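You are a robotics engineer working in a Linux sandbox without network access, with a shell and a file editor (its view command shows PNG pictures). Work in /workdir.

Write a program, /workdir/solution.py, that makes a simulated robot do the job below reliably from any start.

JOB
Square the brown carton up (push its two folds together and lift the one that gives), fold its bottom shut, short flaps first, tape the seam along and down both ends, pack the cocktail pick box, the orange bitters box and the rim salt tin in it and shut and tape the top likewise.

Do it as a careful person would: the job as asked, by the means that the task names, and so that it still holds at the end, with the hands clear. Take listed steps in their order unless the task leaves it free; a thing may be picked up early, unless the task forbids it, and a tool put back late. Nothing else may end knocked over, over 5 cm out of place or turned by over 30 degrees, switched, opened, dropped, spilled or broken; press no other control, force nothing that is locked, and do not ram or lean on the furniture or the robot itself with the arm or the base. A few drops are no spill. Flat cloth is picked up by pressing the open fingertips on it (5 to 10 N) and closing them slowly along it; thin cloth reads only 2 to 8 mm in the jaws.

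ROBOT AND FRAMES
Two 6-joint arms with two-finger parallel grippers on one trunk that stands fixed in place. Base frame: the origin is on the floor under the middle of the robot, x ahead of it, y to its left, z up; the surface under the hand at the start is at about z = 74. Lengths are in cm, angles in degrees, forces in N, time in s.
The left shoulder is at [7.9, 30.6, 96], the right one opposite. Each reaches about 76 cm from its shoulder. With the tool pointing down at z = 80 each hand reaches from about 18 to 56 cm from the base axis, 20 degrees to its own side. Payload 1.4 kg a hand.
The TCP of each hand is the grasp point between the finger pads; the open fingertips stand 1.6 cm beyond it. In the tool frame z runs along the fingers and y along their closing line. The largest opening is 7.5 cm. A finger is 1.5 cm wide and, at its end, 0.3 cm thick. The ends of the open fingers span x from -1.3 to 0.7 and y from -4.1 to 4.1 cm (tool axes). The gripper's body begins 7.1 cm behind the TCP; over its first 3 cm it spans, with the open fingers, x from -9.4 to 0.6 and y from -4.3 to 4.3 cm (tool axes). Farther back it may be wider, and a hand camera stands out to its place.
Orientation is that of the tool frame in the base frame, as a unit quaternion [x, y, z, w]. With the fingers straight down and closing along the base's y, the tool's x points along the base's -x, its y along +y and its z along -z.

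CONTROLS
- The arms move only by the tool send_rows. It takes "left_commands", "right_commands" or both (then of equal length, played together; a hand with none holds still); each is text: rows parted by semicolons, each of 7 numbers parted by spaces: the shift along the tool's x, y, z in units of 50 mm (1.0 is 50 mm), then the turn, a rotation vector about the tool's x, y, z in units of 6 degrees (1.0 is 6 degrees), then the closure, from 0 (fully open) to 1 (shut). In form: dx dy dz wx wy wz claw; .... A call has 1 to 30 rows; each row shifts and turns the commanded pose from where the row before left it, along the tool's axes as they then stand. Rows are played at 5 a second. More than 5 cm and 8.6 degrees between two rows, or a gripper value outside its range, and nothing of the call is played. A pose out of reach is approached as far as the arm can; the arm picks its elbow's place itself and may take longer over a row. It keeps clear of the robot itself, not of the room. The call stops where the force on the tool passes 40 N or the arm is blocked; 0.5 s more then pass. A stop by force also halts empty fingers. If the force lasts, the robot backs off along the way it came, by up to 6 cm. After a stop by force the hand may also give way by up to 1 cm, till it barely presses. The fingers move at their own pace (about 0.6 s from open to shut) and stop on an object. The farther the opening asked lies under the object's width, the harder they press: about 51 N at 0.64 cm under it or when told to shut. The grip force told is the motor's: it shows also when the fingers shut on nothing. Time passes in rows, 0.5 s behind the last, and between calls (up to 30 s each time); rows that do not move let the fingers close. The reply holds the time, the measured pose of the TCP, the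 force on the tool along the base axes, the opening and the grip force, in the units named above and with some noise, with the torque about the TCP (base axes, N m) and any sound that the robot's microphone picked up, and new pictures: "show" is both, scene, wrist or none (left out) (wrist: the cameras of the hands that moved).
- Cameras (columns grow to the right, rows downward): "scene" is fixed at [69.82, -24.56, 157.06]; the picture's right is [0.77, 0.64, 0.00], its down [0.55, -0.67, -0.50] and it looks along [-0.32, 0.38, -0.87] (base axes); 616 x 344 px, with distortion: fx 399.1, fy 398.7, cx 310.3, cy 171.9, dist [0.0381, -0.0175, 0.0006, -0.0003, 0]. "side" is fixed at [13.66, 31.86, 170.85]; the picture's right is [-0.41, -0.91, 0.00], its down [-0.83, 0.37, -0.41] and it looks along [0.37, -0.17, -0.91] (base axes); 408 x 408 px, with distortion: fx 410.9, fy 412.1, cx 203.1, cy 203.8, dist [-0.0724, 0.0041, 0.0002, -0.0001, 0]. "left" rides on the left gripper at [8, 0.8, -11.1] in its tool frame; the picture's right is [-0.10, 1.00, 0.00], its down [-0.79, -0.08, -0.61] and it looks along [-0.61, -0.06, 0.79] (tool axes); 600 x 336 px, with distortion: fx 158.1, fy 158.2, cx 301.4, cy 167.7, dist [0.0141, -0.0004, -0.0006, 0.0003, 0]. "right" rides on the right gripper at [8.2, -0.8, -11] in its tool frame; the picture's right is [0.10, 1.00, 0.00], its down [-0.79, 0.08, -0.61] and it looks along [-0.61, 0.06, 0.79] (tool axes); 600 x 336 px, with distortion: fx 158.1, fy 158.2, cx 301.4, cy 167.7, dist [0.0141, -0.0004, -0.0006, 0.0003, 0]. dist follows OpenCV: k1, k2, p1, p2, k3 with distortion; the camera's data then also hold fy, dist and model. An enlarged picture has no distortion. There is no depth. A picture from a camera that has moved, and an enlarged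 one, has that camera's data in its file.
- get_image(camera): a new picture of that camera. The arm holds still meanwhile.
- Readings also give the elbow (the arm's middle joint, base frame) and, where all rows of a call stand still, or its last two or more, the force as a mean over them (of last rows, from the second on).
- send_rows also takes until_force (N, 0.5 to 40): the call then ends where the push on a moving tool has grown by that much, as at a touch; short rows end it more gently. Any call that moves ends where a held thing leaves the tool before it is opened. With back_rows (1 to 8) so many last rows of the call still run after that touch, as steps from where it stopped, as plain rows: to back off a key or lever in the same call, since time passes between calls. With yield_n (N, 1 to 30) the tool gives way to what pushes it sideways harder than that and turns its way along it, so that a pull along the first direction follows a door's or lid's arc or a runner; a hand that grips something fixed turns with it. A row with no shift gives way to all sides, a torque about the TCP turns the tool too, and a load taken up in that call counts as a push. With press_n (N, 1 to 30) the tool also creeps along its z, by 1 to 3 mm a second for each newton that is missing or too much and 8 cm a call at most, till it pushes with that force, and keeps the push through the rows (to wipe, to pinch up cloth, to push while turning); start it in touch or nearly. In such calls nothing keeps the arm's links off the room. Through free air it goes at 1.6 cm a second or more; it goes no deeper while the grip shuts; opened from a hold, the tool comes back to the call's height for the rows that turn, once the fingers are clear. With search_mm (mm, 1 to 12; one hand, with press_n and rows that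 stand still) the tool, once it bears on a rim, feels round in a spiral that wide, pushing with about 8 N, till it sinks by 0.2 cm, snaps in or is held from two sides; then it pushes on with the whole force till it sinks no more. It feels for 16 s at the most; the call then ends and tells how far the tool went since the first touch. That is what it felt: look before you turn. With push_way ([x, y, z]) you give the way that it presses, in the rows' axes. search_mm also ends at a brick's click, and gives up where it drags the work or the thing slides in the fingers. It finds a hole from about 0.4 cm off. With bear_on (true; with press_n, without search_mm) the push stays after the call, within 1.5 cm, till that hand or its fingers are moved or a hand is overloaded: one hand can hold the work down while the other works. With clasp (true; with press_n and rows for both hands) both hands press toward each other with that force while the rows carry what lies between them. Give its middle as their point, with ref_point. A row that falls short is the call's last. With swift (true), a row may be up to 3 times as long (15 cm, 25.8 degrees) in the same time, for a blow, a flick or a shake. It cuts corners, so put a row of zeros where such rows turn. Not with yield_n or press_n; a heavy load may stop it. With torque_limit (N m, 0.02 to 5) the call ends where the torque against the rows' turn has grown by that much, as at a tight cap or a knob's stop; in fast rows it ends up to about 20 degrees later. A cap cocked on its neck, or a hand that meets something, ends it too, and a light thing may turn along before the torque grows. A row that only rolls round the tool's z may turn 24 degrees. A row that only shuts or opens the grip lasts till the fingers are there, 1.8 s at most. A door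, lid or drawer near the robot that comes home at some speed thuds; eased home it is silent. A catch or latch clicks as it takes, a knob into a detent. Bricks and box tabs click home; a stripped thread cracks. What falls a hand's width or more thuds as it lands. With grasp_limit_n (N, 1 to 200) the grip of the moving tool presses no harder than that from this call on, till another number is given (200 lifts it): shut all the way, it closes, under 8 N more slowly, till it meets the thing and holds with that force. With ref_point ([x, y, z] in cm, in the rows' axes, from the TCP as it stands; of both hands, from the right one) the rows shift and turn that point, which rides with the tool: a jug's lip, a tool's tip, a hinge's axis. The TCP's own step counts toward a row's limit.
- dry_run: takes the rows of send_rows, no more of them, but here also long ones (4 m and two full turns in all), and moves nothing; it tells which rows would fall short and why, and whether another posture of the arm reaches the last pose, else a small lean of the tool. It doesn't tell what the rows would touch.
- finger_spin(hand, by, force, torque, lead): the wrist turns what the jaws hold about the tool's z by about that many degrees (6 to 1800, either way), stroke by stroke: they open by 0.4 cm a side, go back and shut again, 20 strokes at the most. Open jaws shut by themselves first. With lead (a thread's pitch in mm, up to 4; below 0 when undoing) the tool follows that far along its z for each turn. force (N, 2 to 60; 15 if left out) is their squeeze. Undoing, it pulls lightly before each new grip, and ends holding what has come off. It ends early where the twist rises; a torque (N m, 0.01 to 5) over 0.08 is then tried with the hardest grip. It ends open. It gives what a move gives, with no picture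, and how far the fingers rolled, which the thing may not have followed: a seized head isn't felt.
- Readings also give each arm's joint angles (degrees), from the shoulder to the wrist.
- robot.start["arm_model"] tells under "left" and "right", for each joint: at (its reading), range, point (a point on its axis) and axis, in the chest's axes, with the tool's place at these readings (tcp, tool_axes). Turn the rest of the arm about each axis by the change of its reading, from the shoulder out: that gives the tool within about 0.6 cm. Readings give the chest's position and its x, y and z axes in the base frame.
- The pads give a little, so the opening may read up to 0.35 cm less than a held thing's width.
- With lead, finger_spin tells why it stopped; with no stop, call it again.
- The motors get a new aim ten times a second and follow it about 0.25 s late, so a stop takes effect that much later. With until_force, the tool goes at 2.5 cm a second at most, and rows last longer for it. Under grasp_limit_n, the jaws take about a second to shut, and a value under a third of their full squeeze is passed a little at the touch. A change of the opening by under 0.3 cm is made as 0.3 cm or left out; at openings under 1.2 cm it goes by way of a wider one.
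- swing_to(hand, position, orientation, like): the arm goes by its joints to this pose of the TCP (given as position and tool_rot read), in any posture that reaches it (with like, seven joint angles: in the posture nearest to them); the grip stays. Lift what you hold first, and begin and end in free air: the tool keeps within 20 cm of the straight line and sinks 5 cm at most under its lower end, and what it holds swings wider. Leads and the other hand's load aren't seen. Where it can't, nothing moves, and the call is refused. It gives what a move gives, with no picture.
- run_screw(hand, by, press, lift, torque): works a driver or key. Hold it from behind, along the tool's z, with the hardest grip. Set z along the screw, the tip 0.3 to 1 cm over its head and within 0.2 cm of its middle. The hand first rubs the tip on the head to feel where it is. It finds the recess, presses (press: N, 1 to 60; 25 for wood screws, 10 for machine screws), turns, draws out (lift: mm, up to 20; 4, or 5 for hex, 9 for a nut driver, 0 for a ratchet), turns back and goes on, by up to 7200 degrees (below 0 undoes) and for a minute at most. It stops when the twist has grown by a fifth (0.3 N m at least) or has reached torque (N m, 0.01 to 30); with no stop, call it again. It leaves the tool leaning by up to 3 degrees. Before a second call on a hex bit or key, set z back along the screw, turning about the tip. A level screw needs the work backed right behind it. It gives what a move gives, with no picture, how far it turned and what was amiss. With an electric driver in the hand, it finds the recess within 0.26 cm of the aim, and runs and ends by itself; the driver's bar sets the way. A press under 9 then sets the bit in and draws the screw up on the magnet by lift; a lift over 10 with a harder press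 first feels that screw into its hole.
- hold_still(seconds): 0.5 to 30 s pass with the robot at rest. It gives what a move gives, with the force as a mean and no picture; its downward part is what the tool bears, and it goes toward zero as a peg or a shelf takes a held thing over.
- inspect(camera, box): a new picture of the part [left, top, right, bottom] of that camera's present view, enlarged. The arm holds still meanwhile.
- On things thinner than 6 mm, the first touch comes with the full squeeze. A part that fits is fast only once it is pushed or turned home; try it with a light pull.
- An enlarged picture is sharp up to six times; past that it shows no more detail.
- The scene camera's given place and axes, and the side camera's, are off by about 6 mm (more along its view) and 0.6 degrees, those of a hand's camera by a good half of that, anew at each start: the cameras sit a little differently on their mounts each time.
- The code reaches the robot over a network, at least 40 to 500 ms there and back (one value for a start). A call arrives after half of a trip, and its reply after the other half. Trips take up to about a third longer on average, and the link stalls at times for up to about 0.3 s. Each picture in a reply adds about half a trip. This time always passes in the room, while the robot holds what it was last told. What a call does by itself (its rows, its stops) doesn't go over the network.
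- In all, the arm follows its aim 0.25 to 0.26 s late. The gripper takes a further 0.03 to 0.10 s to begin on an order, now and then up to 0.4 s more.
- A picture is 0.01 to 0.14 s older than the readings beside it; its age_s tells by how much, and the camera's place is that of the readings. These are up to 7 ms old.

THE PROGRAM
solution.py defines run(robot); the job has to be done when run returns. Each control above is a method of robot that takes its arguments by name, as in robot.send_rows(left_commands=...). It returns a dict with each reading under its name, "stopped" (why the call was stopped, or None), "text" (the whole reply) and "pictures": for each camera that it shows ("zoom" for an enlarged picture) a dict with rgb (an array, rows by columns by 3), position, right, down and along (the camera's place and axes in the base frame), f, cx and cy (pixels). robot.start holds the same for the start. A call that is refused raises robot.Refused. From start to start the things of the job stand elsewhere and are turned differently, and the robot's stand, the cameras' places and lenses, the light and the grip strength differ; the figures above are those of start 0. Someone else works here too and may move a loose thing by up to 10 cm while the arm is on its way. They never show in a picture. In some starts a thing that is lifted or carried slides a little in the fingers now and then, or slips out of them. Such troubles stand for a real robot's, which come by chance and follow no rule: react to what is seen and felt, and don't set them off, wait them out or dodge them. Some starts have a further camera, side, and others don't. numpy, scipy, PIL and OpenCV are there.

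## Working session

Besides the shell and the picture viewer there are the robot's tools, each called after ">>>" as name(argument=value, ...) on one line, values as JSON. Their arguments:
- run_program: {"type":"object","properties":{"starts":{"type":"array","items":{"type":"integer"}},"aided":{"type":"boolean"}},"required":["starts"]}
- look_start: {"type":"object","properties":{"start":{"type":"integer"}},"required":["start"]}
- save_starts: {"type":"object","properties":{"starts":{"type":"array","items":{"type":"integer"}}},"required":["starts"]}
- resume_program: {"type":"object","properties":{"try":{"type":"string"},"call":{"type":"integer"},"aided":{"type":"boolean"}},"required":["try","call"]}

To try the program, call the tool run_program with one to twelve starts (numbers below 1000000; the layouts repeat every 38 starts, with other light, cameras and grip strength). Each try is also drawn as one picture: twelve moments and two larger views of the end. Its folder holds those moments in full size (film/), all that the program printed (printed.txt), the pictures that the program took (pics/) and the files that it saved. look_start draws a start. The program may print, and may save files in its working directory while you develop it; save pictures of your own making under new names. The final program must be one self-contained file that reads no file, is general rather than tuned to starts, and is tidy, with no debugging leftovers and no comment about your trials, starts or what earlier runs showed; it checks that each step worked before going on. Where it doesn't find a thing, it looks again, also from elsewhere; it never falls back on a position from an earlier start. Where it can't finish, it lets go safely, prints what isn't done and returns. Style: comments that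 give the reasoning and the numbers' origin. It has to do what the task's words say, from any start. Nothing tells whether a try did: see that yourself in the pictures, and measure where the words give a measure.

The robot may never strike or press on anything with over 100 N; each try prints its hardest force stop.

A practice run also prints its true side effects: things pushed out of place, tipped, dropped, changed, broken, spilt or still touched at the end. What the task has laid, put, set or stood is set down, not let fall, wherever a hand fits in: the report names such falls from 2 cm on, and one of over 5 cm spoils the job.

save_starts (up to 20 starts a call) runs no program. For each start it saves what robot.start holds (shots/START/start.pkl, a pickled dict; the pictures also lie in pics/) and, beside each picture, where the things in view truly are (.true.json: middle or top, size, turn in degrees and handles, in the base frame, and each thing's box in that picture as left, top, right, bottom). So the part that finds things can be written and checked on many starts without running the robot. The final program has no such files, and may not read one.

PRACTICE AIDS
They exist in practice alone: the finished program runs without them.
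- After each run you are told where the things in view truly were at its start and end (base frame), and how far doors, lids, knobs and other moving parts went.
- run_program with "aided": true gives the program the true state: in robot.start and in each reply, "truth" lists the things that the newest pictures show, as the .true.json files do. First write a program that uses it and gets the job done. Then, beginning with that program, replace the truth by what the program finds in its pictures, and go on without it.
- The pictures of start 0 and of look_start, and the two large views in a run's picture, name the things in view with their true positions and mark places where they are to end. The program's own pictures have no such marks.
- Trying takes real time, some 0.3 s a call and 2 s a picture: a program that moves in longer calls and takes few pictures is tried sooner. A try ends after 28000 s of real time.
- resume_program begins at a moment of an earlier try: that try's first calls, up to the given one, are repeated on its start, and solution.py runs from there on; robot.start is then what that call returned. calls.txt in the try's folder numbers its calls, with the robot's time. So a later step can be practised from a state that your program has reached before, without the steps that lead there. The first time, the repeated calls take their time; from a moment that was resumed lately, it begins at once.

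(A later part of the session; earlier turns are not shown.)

```bash
cd /workdir; cat src/i_carton.py src/j_square.py
```

```text
# ---------------------------------------------------------------- keeping track of the carton

def set_carton(bench, frame=None, **folds):
    """Note where the carton is and how it is folded (the arguments of carton_model)."""
    bench.folds.update(folds)
    bench.models[CARTON] = carton_model(**bench.folds)
    if frame is not None:
        bench.poses[CARTON] = frame


def turn_frame(bench, turn):
    """Count the carton's walls from its other side, if the turn is 180 degrees."""
    set_carton(bench, bench.poses[CARTON] @ rz(turn), upper=np.roll(bench.folds["upper"], turn // 90))


def pictures(bench):
    return [bench.rig.view(camera) for camera in (*bench.rig.seats, *HANDS)]


def look(bench, flaps=(), skew=1., alternatives=()):
    """Find the carton anew, with the angles of these upper flaps; skew is the doubt about its squareness.

    The alternatives are other ways in which it may stand or be folded. A flap seen against the
    carton has no outline, so an alternative has to match clearly better than what is expected.
    """
    views, others, results = pictures(bench), bench.solids(CARTON), []
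    spread = [2, 2, 8, skew] + [10 if i in flaps else .01 for i in range(4)]

    def try_out(frame, opening, upper, lower, doubt=.05):
        x, share, count = fit(lambda x: moved(slid(frame, x), carton_model(opening + x[3], upper + x[4:], lower)),
                              spread, views, others)
        results.append((share * (count > 40) - doubt, slid(frame, x), dict(opening=opening + x[3], upper=upper + x[4:], lower=lower)))

    states = [{"frame": bench.poses[CARTON], **bench.folds, **change} for change in (dict(doubt=0), *alternatives)]
    for state in states:
        try_out(**state)
    toppled = [states[0] | dict(frame=resting(bench, bench.poses[CARTON] @ turned(turn)), doubt=.05) for turn in quarter_turns(bench)]
    for state in states + toppled:
        if max(map(first, results)) < .55:
            level = pose(r=state["frame"][:3, :3])
            model = moved(level, carton_model(state["opening"], state["upper"], state["lower"]))
            for guess in guesses(model, views, place(state["frame"]), 22, range(-88, 89, 8), others):
                try_out(**state | dict(frame=guess @ level))
    if flaps:  # every fold gets its turn in the place that was found
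        found = max(results, key=first)[1]
        for state in states:
            try_out(**state | dict(frame=found))
    share, frame, folds = max(results, key=first)
    note('look', vec(*map(first, results)) * 10, (place(frame) - place(bench.poses[CARTON]))[:2], folds['opening'], folds['upper'][list(flaps)], cerr(frame, folds['opening']))
    if share < .35:
        raise Trouble("the carton does not look as it should")
    set_carton(bench, frame, **folds)
    return views


def lowest(frames, points):
    return at(frames, points)[..., 2].min(-1)


def resting(bench, frame):
    return shift(0, 0, TABLE - lowest(frame, edge_points(bench.models[CARTON]))) @ frame


def quarter_turns(bench):
    """The rotation vectors, in the carton's frame, that lay it on each of its upright faces."""
    up, inward = bench.poses[CARTON][2, :3], [EZ, -EZ] + [wall_frame(i, bench.folds["opening"])[:3, 0] for i in range(4)]
    return [unit(np.cross(way, up)) * np.degrees(np.arccos(way @ up)) for way in inward if abs(way @ up) < .5]


def upright(bench):
    return bench.poses[CARTON][2, 2] > .5


def spots(bench, frame, turns, room=2.):
    """Places where the carton, level as in this frame and turned by the turns, stands free; the nearest first."""
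    x, y, turn = choices(np.arange(20, 63, 1.5 * room), np.arange(-45, 46, 1.5 * room), turns)
    frames = shift(x, y, frame[2, 3]) @ rz(turn) @ pose(r=frame[:3, :3])
    frames = frames[np.argsort(norm(place(frames) - place(frame)) + np.abs(wrap(turn)) / 8)]
    frames = frames[steady(bench, frames)]
    return frames[carton_room(bench, frames) > room]


def steady(bench, frames):
    return gaps(at(frames, edge_points(bench.models[CARTON][:4])[::4]), bench.off_table).min(-1) > 0


def carton_room(bench, frames, model=None):
    return gaps(at(frames, edge_points(model or bench.models[CARTON])[::5]), bench.solids(CARTON) + bench.walls + TRUNK).min(-1)


def best_of(candidates, judges, good=.85):
    """The candidate whose worst merit is highest, and that merit. The longer the search, the less counts as good."""
    best, judges = (None, ENOUGH), list(judges)
    for tried, candidate in enumerate(candidates):
        worst = 1
        for judge in judges:
            worst = min(worst, judge(candidate))
            if worst <= best[1]:
                judges.insert(0, judges.pop(judges.index(judge)))  # it is likely to turn down the next one too
                break
        else:
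            best = candidate, worst
        if best[1] >= max(good - tried / 4000, ENOUGH + .1):
            break
    return best


def best_plan(bench, stroke, frames, hands=HANDS, **options):
    """The merit of the best plan for either hand, and that plan, in a tuple."""
    plans = [plan for hand in hands for plan in bench.plans(hand, stroke, frames, **options)[:1]]
    best = max(plans, key=lambda plan: plan.merit + plan.liking, default=None)
    return (best.merit, (best,)) if best else (-1, ())


def both_plans(bench, strokes, frames, most=60):
    """The merit of the best plans for the left and the right hand's stroke, and those plans."""
    right = bench.plans(RIGHT, strokes[1], frames, most=most)
    return best_pair(right and bench.plans(LEFT, strokes[0], frames, most=most), right)


def begin(bench, planner, what, **doubts):
    """Bring the hands to the carton, and see that it has stayed put meanwhile. Returns their plans."""
    for _ in range(4):
        frame = bench.poses[CARTON]
        merit, plans = planner(frame)
        if not plans:
            raise Trouble(f"the hands cannot get at the carton to {what}")
        note(what, merit, [plan.hand for plan in plans])
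        bench.ready(*plans)
        look(bench, **doubts)
        change = bench.poses[CARTON] @ inv(frame)
        if max(norm(place(change @ t) - place(t)) for _, t in moved(frame, bench.models[CARTON])) < 1.2:
            for plan in plans:
                plan.frames = change @ plan.frames
            return plans
    raise Trouble("the carton does not stay put")


# ---------------------------------------------------------------- carrying the carton

CARRYING = np.array([0, 1] + 11 * [2] + [1, 0])  # step by step: clear of the carton, at it, holding it


def tips_at(x, y, z, turn):
    """The tool, turned so, with the fingertips at that point."""
    return shift(x, y, z) @ turn @ pose(-TIP)


@functools.cache
def gripping_turns():
    """The turns in which shut fingers hold on a wall whose normal is x, and how they are liked.

    The pads grip it head on, and the fingers' backs at a flat angle. In between, the smooth nails slide on it.
    """
    around, slant, toward = np.hstack([choices(range(0, 360, 30), [13], range(0, 360, 30)),
                                       choices(range(0, 360, 15), (48, 55, 62), (65, 90, 115, 245, 270, 295))])
    return rx(around) @ ry(slant - 90) @ rz(toward) @ DOWN, (slant < 45) / 15 - np.abs(slant - 55) / 1000


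def pinch(bench, wall, point, scenes):
    """Press a wall, level with the point. Until flaps brace it, more than a few newtons shear the carton."""
    (turns, liking), frame = gripping_turns(), wall_frame(wall, bench.folds["opening"])
    across = unit(place(frame))
    touch = place(frame) + point - across * (point @ frame[:3, 0]) / (across @ frame[:3, 0])
    force = (7 if max(*bench.folds["upper"], *bench.folds["lower"]) > 60 else 4.5) + 3 * len(bench.packed)
    tools = [pose(touch, frame[:3, :3]) @ tips_at(-gap, 0, 0, turns) for gap in (2.5, .35, .35)]
    return Stroke(table_of(tools)[:, CARRYING], scenes, forces=np.outer(CARRYING == 2, -force * across), liking=liking)


def carrier(bench, turn=np.zeros(3)):
    """The planner for carrying the carton between both hands from one frame to another.

    It is pinched toward the side that is to be on top, so that its own weight swings it by the
    turn. Friction stops the swing short; so the carton lands as if it rolled over an edge.
    """
    model, points = bench.models[CARTON], edge_points(bench.models[CARTON])
    before, after, beyond_ = (bench.poses[CARTON] @ turned(np.outer((0, 1, 1.07), turn)))[:, 2, :3]
    point = beyond_ * (4.8, 7.5, 3.2)
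    swings = pose(point) @ turned(-np.outer(np.interp(range(len(CARRYING)), (3, 9), (1, 0)), turn)) @ pose(-point)
    walls = [wall for wall in range(4) if np.abs([before, after] @ wall_frame(wall, bench.folds["opening"])[:3, 0]).max() < .5]
    pinches = {wall: pinch(bench, wall, point, [moved(swing, model) for swing in swings]) for wall in walls}

    def plan(start, goal):
        held, back = start @ inv(swings[0]), start[:3, :3] @ after * (1, 1, 0)
        way = np.concatenate([[held], between(held, pose(3.5 * back) @ goal, 7)])
        for height in (1.5, 7):
            lifted = shift(0, 0, np.maximum.accumulate(TABLE + height - lowest(way @ swings[3:-4], points))) @ way
            if carton_room(bench, lifted @ swings[3:-4]).min() > min(1, carton_room(bench, start) - .1):
                landing = pose(2.5 * back + 1.5 * EZ) @ goal
                frames = np.concatenate([3 * [held], lifted, [landing], 3 * [shift(0, 0, -.15) @ goal]])
                return max([both_plans(bench, (pinches[wall], pinches[(wall + 2) % 4]), frames) for wall in walls], key=liked)
        return -1, ()
    return plan


def carry(bench, planner):
    plans = begin(bench, planner, "carry it")
    with bench.attempt(plans):
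        bench.play(plans, STEPS[:3], speed=3)
        note(ctruth())
        bench.play(plans, STEPS[3:-3], speed=7)
        note(ctruth())
        bench.play(plans, STEPS[-3:-2], speed=4)
        bench.play(plans, STEPS[-2:], speed=4)
    start, goal = bench.poses[CARTON], resting(bench, plans[0].frames[-1])
    set_carton(bench, goal)
    look(bench, skew=5, alternatives=[dict(frame=start)])


def next_stop(bench, carrying, goal):
    """Where the wrists cannot turn the carton as far as the goal in one go, it is set down on the way."""
    frame = bench.poses[CARTON]
    legs = [lambda stop: carrying(frame, stop)[0], lambda stop: carrying(stop, goal)[0]]
    if legs[0](goal) > .3:
        return goal
    stops = spots(bench, between(frame, goal, 2)[0], range(-40, 41, 5))[:1500]
    stop, _ = best_of(stops, legs, .6)
    return best_of(stops, legs[:1], FAIR)[0] if stop is None else stop


def position(bench, planning):
    """Unless a step can be done where the carton is, carry it to where it can. planning(bench) is its planner."""
    for _ in range(5):
        frame, planner, carrying = bench.poses[CARTON], planning(bench), carrier(bench)
        if (merit := planner(frame)[0]) > FAIR:
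            break
        goal, better = best_of(spots(bench, frame, range(-90, 91, 10)),
                               [lambda goal: planner(goal)[0], lambda goal: carrying(goal, goal)[0] + .2], .7)
        note('position', merit, better, goal is not None and (place(goal)[:2], round(heading(goal, 1) - 90), round(heading(frame, 1) - 90)))
        if goal is None or better < merit + .1:
            break
        if (stop := next_stop(bench, carrying, goal)) is None:
            break
        carry(bench, lambda start: carrying(start, stop))
    return planning(bench)


def tipping(bench):
    """The planner for a quarter turn that raises the end which is to be shut; about the carton's length, if that does it."""
    frame = bench.poses[CARTON]
    turns = [turn for turn in quarter_turns(bench) if (frame @ turned(turn) - frame)[2, 2] > .5]
    carriers = [(turned(turn), carrier(bench, turn)) for turn in [turn for turn in turns if abs(turn[1]) > 45] or turns]

    def plan(start):
        goals = [(carrying, resting(bench, start @ turn)) for turn, carrying in carriers]
        return max([carrying(start, goal) for carrying, goal in goals if steady(bench, goal) and carton_room(bench, goal) > 1],
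                   key=liked, default=(-1, ()))
    return plan


def stand_up(bench):
    for _ in range(6):
        if upright(bench):
            return
        carry(bench, position(bench, tipping))
    raise Trouble("the carton does not stand up")


# ---------------------------------------------------------------- squaring up
# These strokes are laid out on the table under the carton's lower long wall, with y along the
# flat carton. Its left fold lies on the table; the right one stands 0.6 cm off it, and gives.

RIGHT_CREASE = vec(0, -10.5, THICK)
AJAR, STOP = 8, 135  # from which opening on the carton gives easily, and how far it opens
FEELING, GIVING, RELEASE = 1, 10, 4  # the step that feels the table, the steps until the flat has given, and those of letting go
TIP_CORNERS = np.array([(x, y, 0) for x in (-.6, .6) for y in (-.3, .3)])
SIDE = {LEFT: 1, RIGHT: -1}
LEADING = {hand: TIP + (.6, -.3 * SIDE[hand], 0) for hand in HANDS}


def in_the_fold(hand, y, z, yaw, pitch, lean, roll=0):
    """The tool with a corner of its tip in the middle of a fold."""
    side = SIDE[hand]
    return shift(0, y, z) @ ry(pitch) @ rz(side * yaw) @ rx(-side * lean) @ DOWN @ rz(-side * roll) @ pose(-LEADING[hand])


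def folds_at(opening):
    """Where the folds are, as (y, z). Past square, the carton rocks up on its right crease."""
    left = RIGHT_CREASE + at(rx(max(opening - 90, 0)), 21 * EY)
    right = RIGHT_CREASE + at(rx(-min(opening, 90)), -15 * EY)
    return left[1:], right[1:]


def pointed_turns(hand):
    """The turns in which one corner of the tip leads, and the others leave room for the groove of the fold as it turns."""
    turns = np.array(choices(range(-30, 61, 15), range(-75, 31, 15), (28, 36, 45, 55), range(-30, 61, 15)))
    _, y, z = at(in_the_fold(hand, 0, 0, *turns), TIP + TIP_CORNERS).T
    behind, ridges = SIDE[hand] * y, at(in_the_fold(hand, 0, 0, *turns), RIDGES)
    pointed = (np.sort(behind, 0)[1] > .15) & (angle(SIDE[hand] * ridges[..., 1], ridges[..., 2]).min(1) > 16)
    return turns[:, pointed & (z.min(0) > -.4) & ((z + {LEFT: 1.2, RIGHT: .7}[hand] * behind).min(0) > -.01)]


def forked_turns():
    """The turns in which the right hand's open fingers are one above the other, the upper one a little ahead."""
    turns = np.array(choices((-15, 10, 30, 50), range(-45, 16, 15), (48, 58, 68), (-25, 0, 25, 50)))
    x, y, z = in_the_fold(RIGHT, 0, 0, *turns)[:, :3, 1].T
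    return turns[:, (np.abs(x) < .45) & (np.abs(angle(y, z) - 28) < 12)]


@functools.cache
def squeeze(hand, start, height):
    """Push on the folds, lift the right one, and follow the folds as they near each other.

    The flat walls are only 0.3 cm out of line, so it gives only to a hard push just between its two
    layers, the right tip at that height. Heights up to 0 count from touching the table.
    Where the right fold has risen already, its groove is too narrow to aim at, and the open jaws take it.
    The creases spring back by a third, so the carton is pressed to its stop.
    """
    forked, openings = start >= AJAR, [start] * 7 + [opening for opening in (10, 20, 35, 50, 70, 90, 105, 120, STOP) if opening > start]
    openings += [120, 105, 90, 90]
    lefts, rights = np.array([folds_at(opening) for opening in openings]).transpose(1, 0, 2)
    pushes = np.interp(openings, (10, 20, 35, 120, STOP), (24, 12, 6, 5, 10))
    pushes[:6], pushes[-RELEASE:] = (0, 0, 0, 0, 0, 1), 0
    lefts[-1], rights[-1] = (13.5, 3), (-14, 17.5)
    lefts[:7] = [(11.7, 3), (11.7, -1.1), (11.7, .9), (11.1, .9)] + 3 * [(11, 0)]
    if forked:
        rights += [(np.interp(opening, (35, 50, 70, 90), (2.8, 1.8, .9, .3)), -.6) for opening in openings]
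        rights[:5] += np.outer((5, 5, 5, 3, 1.5), (-cos(start / 2), sin(start / 2)))
    else:
        rights[:7] = [(-26.7, 3), (-26.7, -1.1)] + [(y, height) for y in (-26.7, -26.3, -26, -24.5, -25)]
    turns = forked_turns() if forked and hand == RIGHT else pointed_turns(hand)
    floor = -at(in_the_fold(hand, 0, 0, *turns), TIP + TIP_CORNERS)[..., 2].min(1)
    table, tools, scenes, forces = pose(ahead_of_middle(start)) @ inv(LYING), [], [], []
    for opening, push, *tips in zip(openings, pushes, lefts, rights):
        mine, other = tips[::SIDE[hand]]
        z = mine[1] + floor if mine[1] <= 0 else np.maximum(mine[1], floor + .15)  # a tip that is pushed along the table jams
        tools.append(table @ in_the_fold(hand, mine[0], z, *turns))
        rocked = pose(RIGHT_CREASE) @ rx(max(opening - 90, 0)) @ pose(-RIGHT_CREASE)
        scenes.append(moved(table @ rocked @ LYING @ pose(-ahead_of_middle(opening)), carton_model(opening)))
        bearing = .2 * (mine[1] <= 0) * EZ  # on the table, lest the tip ride up
        forces.append(push * (vec(0, *unit(other - mine)) - bearing) @ LYING[:3, :3])
    return Stroke(table_of(tools), scenes, 2.6 * (forked and hand == RIGHT), forces, LEADING[hand], 4 + 2 * forked,
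                  turns[1] / 300 - turns[3] / 300 - np.abs(turns[2] - 45) / 100)


def feel_table(bench, plans):
    """Correct the plans by the height at which their fingertips seem to be when they touch the table."""
    probes = aloft = [copy.copy(plan) for plan in plans]
    for rise in [1.7] + 7 * [-.21]:
        for probe in aloft:
            probe.frames = shift(0, 0, rise) @ probe.frames
        if aloft:
            bench.play(probes, [FEELING], speed=4)
        aloft = [probe for probe in aloft if bench.rig.upward_force(probe.hand) < 7]  # the joints' friction shows as up to 4 N
    for plan in plans:
        error = lowest(bench.rig.tool(plan.hand), TIP + TIP_CORNERS) + bench.rig.upward_force(plan.hand) / 200 - TABLE  # the links give
        note('felt', plan.hand, error, bench.rig.reply[plan.hand + '_ft_force'])
        if abs(error) > .9:
            raise Blocked("a fingertip does not meet the table where it should")
        plan.frames = shift(0, 0, error) @ plan.frames


@functools.cache
def drag(hand, opening):
    """The pads at the fingers' ends press the carton flat, and take it along."""
    turn, clear = any_way([13]), 3.5 + 15 * sin(opening)
    way, x, y = choices(range(len(turn)), (-9, -4, 0, 4, 9), (6, 13))
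    heights = np.array([clear] + 8 * [.9] + [clear])
    return Stroke(table_of([inv(LYING) @ tips_at(x, SIDE[hand] * y, z, turn[way.astype(int)]) for z in heights]),
                  len(heights) * [carton_model(2)], forces=np.outer(-7 * (heights < 2), LYING[2, :3]), liking=(y - np.abs(x)) / 60)


def opened(bench, frame, opening):
    """The carton's frame once it has opened that far, with its lower wall where it is."""
    return frame @ pose(ahead_of_middle(bench.folds["opening"]) - ahead_of_middle(opening))


def squeezing(bench, frame, height=.9):
    merit, plans = both_plans(bench, [squeeze(hand, min(round(bench.folds["opening"]), 90), height) for hand in HANDS], frame)
    room = min(carton_room(bench, opened(bench, frame, opening), carton_model(opening)) for opening in (45, 90))
    return min(merit, room / 1.5), plans


def dragging(bench, start, goal):
    way = between(start, goal, 7)
    if carton_room(bench, way).min() < min(.8, carton_room(bench, start) - .1):
        return -1, ()
    return both_plans(bench, [drag(hand, round(bench.folds["opening"])) for hand in HANDS], np.concatenate([[start, start], way, [goal]]))


def slide_clear(bench):
    """Slide the carton to where both hands can get at its folds, if they cannot here."""
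    for _ in range(3):
        frame = bench.poses[CARTON]
        if (merit := squeezing(bench, frame)[0]) > FAIR:
            return
        goal, better = best_of(spots(bench, frame, range(-50, 51, 10), 1.2),
                               [lambda goal: squeezing(bench, goal)[0], lambda goal: dragging(bench, frame, goal)[0] + .2])
        note('slide', merit, better, place(frame), goal is not None and (place(goal), wrap(heading(goal, 1) - heading(frame, 1))))
        if goal is None or better < merit + .15:
            return
        plans = begin(bench, lambda start: dragging(bench, start, goal), "slide it")
        with bench.attempt(plans):
            bench.play(plans, STEPS[:2], speed=4)
            bench.follow(plans, STEPS[2:-1])
            bench.play(plans, STEPS[-2:])
        set_carton(bench, plans[0].frames[-1])
        look(bench, skew=bench.folds["opening"] / 2, alternatives=[dict(frame=frame)])


def open_out(bench, height, seconds):
    """One try at squeezing the lying carton open."""
    flat = bench.folds["opening"] < AJAR
    plans = begin(bench, lambda frame: squeezing(bench, frame, height), "square it up")
    with bench.attempt(plans):
        feel_table(bench, plans[:1 + flat])
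        bench.play(plans, STEPS[FEELING + 1:GIVING if flat else 7], speed=4)
        note(ctruth())
        if flat and norm(np.subtract(*[at(bench.rig.tool(hand), LEADING[hand]) for hand in HANDS])) > 35:
            bench.play(plans, [*range(GIVING - 1, FEELING + 1, -1), 0], speed=4)  # it has risen as one plate
        else:
            bench.play(plans, STEPS[GIVING if flat else 7:-RELEASE])
            bench.rig.robot.hold_still(seconds=seconds)  # the creases set with time
            note(ctruth())
            bench.play(plans, STEPS[-RELEASE:], speed=7)
    look(bench, skew=10, alternatives=[dict(frame=opened(bench, bench.poses[CARTON], opening), opening=opening) for opening in (88, 15, 40, 65)])


def square_up(bench):
    seconds = 3
    for height in (.9, 1.1, .7, 1, .55, 1.3, .8):
        if bench.folds["opening"] < 50:
            slide_clear(bench)
        open_out(bench, height, seconds)
        if bench.folds["opening"] > 80:
            return
        if bench.folds["opening"] > 65:
            seconds = min(3 * seconds, 30)
    raise Trouble("the carton does not open")
```

```bash
cd /workdir; cat src/k_fold.py src/l_handle.py
```

```text
# ---------------------------------------------------------------- folding
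# These strokes are laid out at a flap's hinge, with x pointing into the carton and z up.

# The shut fingers are a pyramid. These are its edges, from the tip.
RIDGES = np.array([(x, y, -3.9) for x in (0, -4.4) for y in (-1.4, 1.4)])
CREASE = (35, 22, 35, 22)  # N cm that hold a flap shut
OVERLAP = 2.2  # how far from a flap's edge it is touched
LEVEL, CREASED, DUCKED = 93, 156, 112  # how far a long flap is folded, a short one, and one that is held down under a long one
LETTING_GO = 3  # the number of steps in which a fold ends


def hinge_frame(flap, opening=90):
    return wall_frame(flap, opening) @ shift(0, 0, HINGE[flap])


def folded(folds, flap, fold):
    return [fold if i == flap else other for i, other in enumerate(folds)]


def springs_to(depth):
    """Where a flap comes to rest after it has been held at that angle for some seconds."""
    return .6 * depth


def leaning(turn):
    """How far the fingers' foremost ridge leans toward +x."""
    ridges = at(turn, RIDGES)
    return angle(ridges[..., 0], ridges[..., 2]).max(-1)


def folding(flap, depth, opening, upper, lower, places=(-3, 0, 3)):
    """The strokes that fold a flap down to depth degrees: one for the flap, one that backs the opposite wall.

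    The finger leans over a long flap's edge, for a level push would tip the carton over the other hand.
    Far past level, the jaws straddle the wall and nip the flap against it.
    """
    start, rest, straddle = min(upper[flap], 0), springs_to(depth), depth > 135
    folds = [start, start, *np.linspace(start, depth, int((depth - start) / 13) + 2), max(rest, 80), rest, rest]
    if straddle:
        lean, last, pitch, flip, y = choices((-25, 0, 25, 45), (-8, 0, 8), range(-48, 49, 12), (90, 270), (-4.5, -2, 0, 2, 4.5))
        upright = rx(pitch) @ rz(flip) @ DOWN
    else:
        upright = any_way((8, 22, 36, 50, 65))
        way, lean, y = choices(range(len(upright)), (-25, 0, 25), places)
        upright, last = upright[way.astype(int)], 0
    hinge, opposite, tools, widths, forces = hinge_frame(flap, opening), hinge_frame(flap - 2, opening), [], [], []
    for step, fold in enumerate(folds):
        pushing, off = 1 < step < len(folds) - LETTING_GO, 2.2 * (step in (0, 1, len(folds) - 1))
        share = np.interp(fold, (20, 80), (0, 1)) if step < len(folds) - LETTING_GO else 1
        turn = ry(share * last + (1 - share) * lean) @ upright
        # A ridge that leans over the flap meets its edge before the tip meets its face.
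        slope = 90 - np.clip(leaning(turn), fold, max(fold, 80))
        x, _, z = at(ry(fold), (-.3, 0, FLAP)) + at(ry(max(fold, 30)), -off * EX)
        widths.append(straddle * np.interp(fold, (100, 130, 165), (6.6, 4.4, 1.3)))
        overlap = np.interp(fold, (100, 155), (OVERLAP, 4))
        x, z = x - overlap * cos(slope), z - overlap * sin(slope)
        inner = np.sign(turn[:, 0, 1]) * widths[-1] / 2
        tools.append(hinge @ tips_at(x, y, z, turn) @ shift(0, -inner, 0))
        forces.append(pushing * CREASE[flap] * min(.2 + (fold - start) / 70, 1) / (FLAP - overlap) * at(ry(fold), EX))
    scenes = [carton_model(opening, folded(upper, flap, fold), lower) for fold in folds]
    over = straddle | (np.abs(leaning(ry(lean) @ upright) - 39) < 16)
    push = Stroke(table_of(tools)[over], scenes, widths, forces @ hinge[:3, :3].T, touching=6, lines=(y - np.median(y))[over],
                  liking=(-np.abs(y) / 40 - np.abs(last) / 80 - np.abs(lean) / 400)[over])
    turn, offs = any_way((10, 30, 50, 70)), [2.5] + (len(folds) - 2) * [.6] + [2.5]
    way, y = choices(np.flatnonzero(leaning(turn) < 36), np.unique(y))
    turn = turn[way.astype(int)]
    hook = np.tan(np.radians(np.maximum(leaning(turn), 0)))
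    back = Stroke(table_of([opposite @ tips_at(-off - 2 * hook, -y, -2, turn) for off in offs]), scenes, touching=6, lines=y,
                  liking=-hook / 3, forces=np.outer(np.maximum(np.array(forces)[:, 0], 0), opposite[:3, 0]))
    return push, back


def ducking(flap, y, back):
    """Back the wall opposite a long flap with one finger, while the other holds down the short flap at y."""
    pitch, lean, yaw, flip = choices(range(20, 71, 7), (-20, -10, 0, 10), (-20, -10, 0, 10, 20), (90, 270))
    turn = ry(lean) @ rz(yaw) @ rx(np.sign(y) * pitch) @ rz(flip) @ DOWN
    stages = np.array([0, 1] + (len(back.scenes) - 4) * [2] + [1, 0])  # straight down at last, or the carton is dragged along
    low = HINGE[1] - HINGE[0] + at(ry(DUCKED), (-.3, 0, 10.7 - abs(y)))[2]
    tools = [hinge_frame(flap - 2) @ tips_at(*tip, turn) @ shift(0, -2 * np.sign(turn[:, 0, 1]), 0)
             for tip in ((2, -1.7 * y, 3.5), (2.4, -y, 2), (3.2, -y, low))]
    return Stroke(table_of(tools)[:, stages], back.scenes, 4., back.forces - np.outer(stages == 2, 6 * EZ),
                  touching=7, slack=.3, liking=-np.abs(lean) / 60 - np.abs(yaw) / 100)


def pinning(flap, scenes):
    """Press a long flap shut, and with it the short ones. The carton is then held by its friction on the table."""
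    turn = any_way((8, 22, 36, 50))
    turn = turn[leaning(turn) < 36]
    folds = np.array([28, 65] + (len(scenes) - 4) * [90] + [65, 28])
    return Stroke(table_of([hinge_frame(flap) @ tips_at(*at(ry(fold), (-.3, 0, 4)), turn) for fold in folds]), scenes,
                  forces=np.outer(np.interp(folds, (55, 90), (0, 13)), -EZ), touching=4)


def either_way(bench, strokes, frame):
    """The merit of the best plans for two strokes, whichever hand takes which, and those plans."""
    return max([both_plans(bench, strokes[::way], frame) for way in (1, -1)], key=liked)


def fold_planner(bench, flap, depth):
    """Over the tall goods, short flap 3 cannot be creased far enough to stay down by itself."""
    if flap % 2 or not bench.packed:
        push, back = folding(flap, depth, **bench.folds)
    elif is_down(bench, flap - 2, LEVEL):
        push, back = folding(flap, depth, **bench.folds, places=[0])
        back = pinning(flap - 2, back.scenes)
    else:
        y = 7.2 * (1 - flap)
        push, back = folding(flap, depth, 90, folded(bench.folds["upper"], 3, DUCKED), SHUT, [.9 * y])
        back = ducking(flap, y, back)
    return lambda frame: either_way(bench, (push, back), frame)


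def is_down(bench, flap, depth):
    return bench.folds["upper"][flap] > min(springs_to(depth) - 14, 50)  # lower down, its angle hardly shows


def fold_down(bench, flap, depth):
    """Fold a flap, and tell whether it has stayed down."""
    plans = begin(bench, position(bench, lambda bench: fold_planner(bench, flap, depth)), "fold it")
    with bench.attempt(plans):
        bench.play(plans, STEPS[:2])
        bench.follow(plans, STEPS[2:-LETTING_GO])
        bench.rig.robot.hold_still(seconds=7)  # the crease sets with time
        note(ctruth())
        bench.play(plans, STEPS[-LETTING_GO:])
    upper = bench.folds["upper"]
    kept = upper if flap % 2 else np.maximum(upper, (0, 88, 0, 88))  # a long flap keeps the short ones down
    set_carton(bench, upper=folded(upper, flap, 3))
    look(bench, [flap], 6, [dict(upper=folded(kept, flap, springs_to(depth)), doubt=-.05), dict(upper=folded(upper, flap, 25), doubt=0)])
    return upright(bench) and is_down(bench, flap, depth)


def fold_pair(bench, depths):
    """Fold two opposite flaps to their depths, the handier one first."""
    tight = 2 * (bench.folds["opening"] < 90)  # the long flap toward which short flap 1 is skewed
    flaps = sorted(depths, key=lambda flap: (flap == tight) / 2 - fold_planner(bench, flap, depths[flap])(bench.poses[CARTON])[0])
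    return all(fold_down(bench, flap, depths[flap]) for flap in flaps)


def fold_shut(bench):
    """The long flaps jam on short ones that stand up at all, so these are creased as far as the goods allow."""
    for _ in range(5):
        stand_up(bench)
        standing = {flap: LEVEL for flap in (0, 2) if not is_down(bench, flap, LEVEL)}
        if len(standing) < 2 or fold_pair(bench, {1: 150, 3: 116} if bench.packed else {1: CREASED, 3: CREASED}):
            if fold_pair(bench, standing):
                return
    raise Trouble("a flap does not stay folded")


def turn_over(bench):
    if bench.folds["lower"] == OPEN:
        set_carton(bench, bench.poses[CARTON] @ ry(180), opening=180 - bench.folds["opening"], upper=OPEN, lower=SHUT)
    stand_up(bench)


# ---------------------------------------------------------------- taking up and setting down

GUN_WEIGHT, GUN_MIDDLE = 3.6, vec(2.5, -.5, 0)
LIFT = 5.


def locate(bench, name, hand=None):
    """Find a loose thing anew; if it does not show from here, look for it with that hand's camera."""
    views = pictures(bench)
    for _ in range(3):
        t, model, others = bench.poses[name], bench.models[name], bench.solids(name)
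        x, share, count = fit(lambda x: moved(slid(t, x), model), (2, 2, 10), views, others)
        results = [(share * (count > 15), slid(t, x))]
        if first(results[0]) < .5:
            results += [find(model, views, vec(*place(t)[:2], TABLE + base + RESTS[name]), 16, TURNS[name], others)[::-1]
                        for base in (BOARD, 0)]
        share, t = max(results, key=first)
        note('locate', name, share, len(results), terr(name, t))
        if share > .35:
            bench.poses[name] = t
            return
        views += tour(bench, hand or min(HANDS, key=lambda hand: norm(MOUNT[hand] - place(t))), place(bench.poses[name]), 3)
    raise Trouble(f"the {name} is lost from sight")


def grasping(name, tools, liking=0., grasps=None):
    """Come down on a thing with open jaws. Played backward, it is letting go."""
    above = shift(0, 0, LIFT) @ tools
    return Stroke(table_of([above, shift(0, 0, LIFT / 2) @ tools, tools]), 3 * [MODELS[name]], min(WIDTHS[name] + 2.6, WIDE),
                  touching=10, liking=liking, grasps=np.arange(len(tools)) if grasps is None else grasps)


@functools.cache
def grasp_tools(name):
    """The ways to hold a thing, as the tool's poses in its frame, and how they are liked."""
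    along, heights = {TAPE_GUN: ((-6.5, -8, -10), [-1.6]), PICKS: (np.arange(-3, 3.1, .75), [-.3]),
                      BITTERS: (range(-3, 4), (-.4, .7)), SALT: ([-.2], (-.4, .6))}[name]
    x, z, yaw, pitch = choices(along, heights, (0, 180)[:1 + (name == TAPE_GUN)], (-50, -40, -30, -20, -10, *range(0, 33, 4)))
    return (tips_at(x, HANDLE_Y * (name == TAPE_GUN), z, rz(yaw) @ ry(pitch) @ DOWN),
            -np.abs(pitch) / 300 - np.abs(x) / 40 - (z - z.min()) / 12)


@functools.cache
def any_grasp(name):
    tools, liking = grasp_tools(name)
    grasps, alike = choices(range(len(tools)), range(0, 360, {TAPE_GUN: 360, SALT: 20}.get(name, 180)))
    grasps = grasps.astype(int)
    return grasping(name, rz(alike) @ tools[grasps], liking[grasps], grasps)


def matching(takes, leaves):
    """The merit of the best plans for taking and for leaving a thing that hold it alike, and those plans."""
    best = {plan.grasp: plan for plan in leaves[::-1]}
    pairs = [(plan, best[plan.grasp]) for plan in takes if plan.grasp in best]
    return max([(min(a.merit, b.merit), (a, b)) for a, b in pairs], key=liked, default=(-1, ()))


def reach_for(bench, name, planner):
    """Bring a hand over the thing, and see that it has stayed put meanwhile. Returns the planner's plans."""
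    for _ in range(4):
        t = bench.poses[name]
        merit, plans = planner(t)
        if not plans:
            raise Trouble(f"the hands cannot get at the {name}")
        note('take', name, merit, plans[0].hand)
        bench.ready(plans[0])
        locate(bench, name, plans[0].hand)
        change = bench.poses[name] @ inv(t)
        if norm(at(change @ t, BALLS[name][:, :3]) - at(t, BALLS[name][:, :3])).max() < 1.2:
            plans[0].frames = change @ plans[0].frames
            bench.ready(plans[0])
            return plans
    raise Trouble(f"the {name} does not stay put")


def take(bench, name, plan):
    rig, hand, t = bench.rig, plan.hand, bench.poses[name]
    bench.play([plan])
    bench.grip({hand: 0}, grasp_limit_n=200 if name == TAPE_GUN else 15)  # the goods' boxes are thin
    held = inv(plan.frames[-1] @ plan.tools[-1]) @ t
    bench.held[hand] = name, held, plan
    if not holds(bench, hand):
        del bench.held[hand]
        bench.grip({hand: WIDE})
        bench.play([plan], STEPS[::-1])
        raise Trouble(f"the fingers have missed the {name}")
    bench.homes.setdefault(name, bench.poses.pop(name))
    bench.cargo[hand] = cargo_of(name, held)
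    if name == TAPE_GUN:
        rig.borne[hand] = [(at(held, GUN_MIDDLE), GUN_WEIGHT * EZ)]
    rig.move({hand: bench.postures(plan)[::-1]}, 5)


def cargo_of(name, held):
    return np.column_stack([at(held, BALLS[name][:, :3]), BALLS[name][:, 3]])


def holds(bench, hand):
    return abs(bench.rig.opening(hand) - WIDTHS[bench.held[hand][0]] + .1) < .5


def let_go(bench, hand, width):
    del bench.held[hand]
    bench.cargo[hand], bench.rig.borne[hand] = NOTHING, []
    bench.rig.move({hand: [bench.rig.aim[hand]]}, 4)
    bench.grip({hand: width})


def set_down(bench, plan):
    hand, name = plan.hand, bench.held[plan.hand][0]
    bench.clear_way(plan)
    bench.go(hand, bench.postures(plan)[0], 15)
    bench.rig.move({hand: bench.postures(plan)}, 4)
    let_go(bench, hand, plan.stroke.widths[-1])
    bench.poses[name] = plan.frames[-1]
    bench.play([plan], STEPS[::-1], 8)


def empty_hands(bench):
    """Put what is still held back where it was taken from, and find what has fallen."""
    for hand, (name, held, plan) in list(bench.held.items()):
        if holds(bench, hand):
            set_down(bench, plan)
        else:
            t = bench.rig.tool(hand) @ held
            let_go(bench, hand, WIDE)
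            bench.poses[name] = shift(t[0, 3], t[1, 3], TABLE + RESTS[name]) @ rz(heading(t))
            bench.draw_back()
            locate(bench, name)


def fetching(bench, name, hand, start):
    """The planner for taking the thing from the start to some goal."""
    def plans(t):
        return bench.plans(hand, any_grasp(name), t, [name], 200)

    takes = plans(start)
    return lambda goal: matching(takes, takes and plans(goal))


def transfer(bench, name, goal):
    plans = reach_for(bench, name, lambda t: max([fetching(bench, name, hand, t)(goal) for hand in HANDS], key=liked))
    take(bench, name, plans[0])
    set_down(bench, plans[1])
    locate(bench, name)


def resting_places(bench, name):
    """Poses in which the thing lies free, wholly on a board or wholly on the table; the nearest first."""
    t, balls = bench.poses[name], BALLS[name]
    x, y, turn, base = choices(range(-30, 31, 2), range(-30, 31, 2), range(-180, 180, 15) if name != SALT else [0], (0, BOARD))
    poses = shift(t[0, 3] + x, t[1, 3] + y, TABLE + base + RESTS[name]) @ rz(heading(t) + turn)
    order = np.argsort(np.hypot(x, y) + np.abs(turn) / 15)
    poses, base = poses[order], base[order]
    points, foot = at(poses, balls[:, :3]), balls[:, 3] > RESTS[name] - .1
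    off_boards = gaps(points[:, foot] * (1, 1, 0) + TABLE * EZ, bench.solids(*set(bench.poses) - {GUN_BOARD, GIFT_BOARD}))
    steady = np.where(base > 0, off_boards.max(1) < .1, (off_boards - balls[foot, 3]).min(1) > 1.5)
    steady &= gaps(points[:, foot], bench.off_table).min(1) > 4
    room = gaps(points, bench.solids(name, GUN_BOARD, GIFT_BOARD) + bench.walls + TRUNK) - balls[:, 3]
    return poses[steady & (room.min(1) > 3)]


def within_reach(bench, name, judge):
    """If the judge does not like where the thing lies, lay it where it does."""
    t = bench.poses[name]
    if (merit := judge(t)) < .3:
        fetchers = [fetching(bench, name, hand, t) for hand in HANDS]
        goal, better = best_of(resting_places(bench, name)[:3000],
                               [judge, lambda goal: max(fetch(goal)[0] for fetch in fetchers)], .7)
        note('fetch', name, merit, better, goal is not None and (place(goal) - place(t), heading(goal) - heading(t)))
        if goal is not None and better > merit + .1:
            transfer(bench, name, goal)
```

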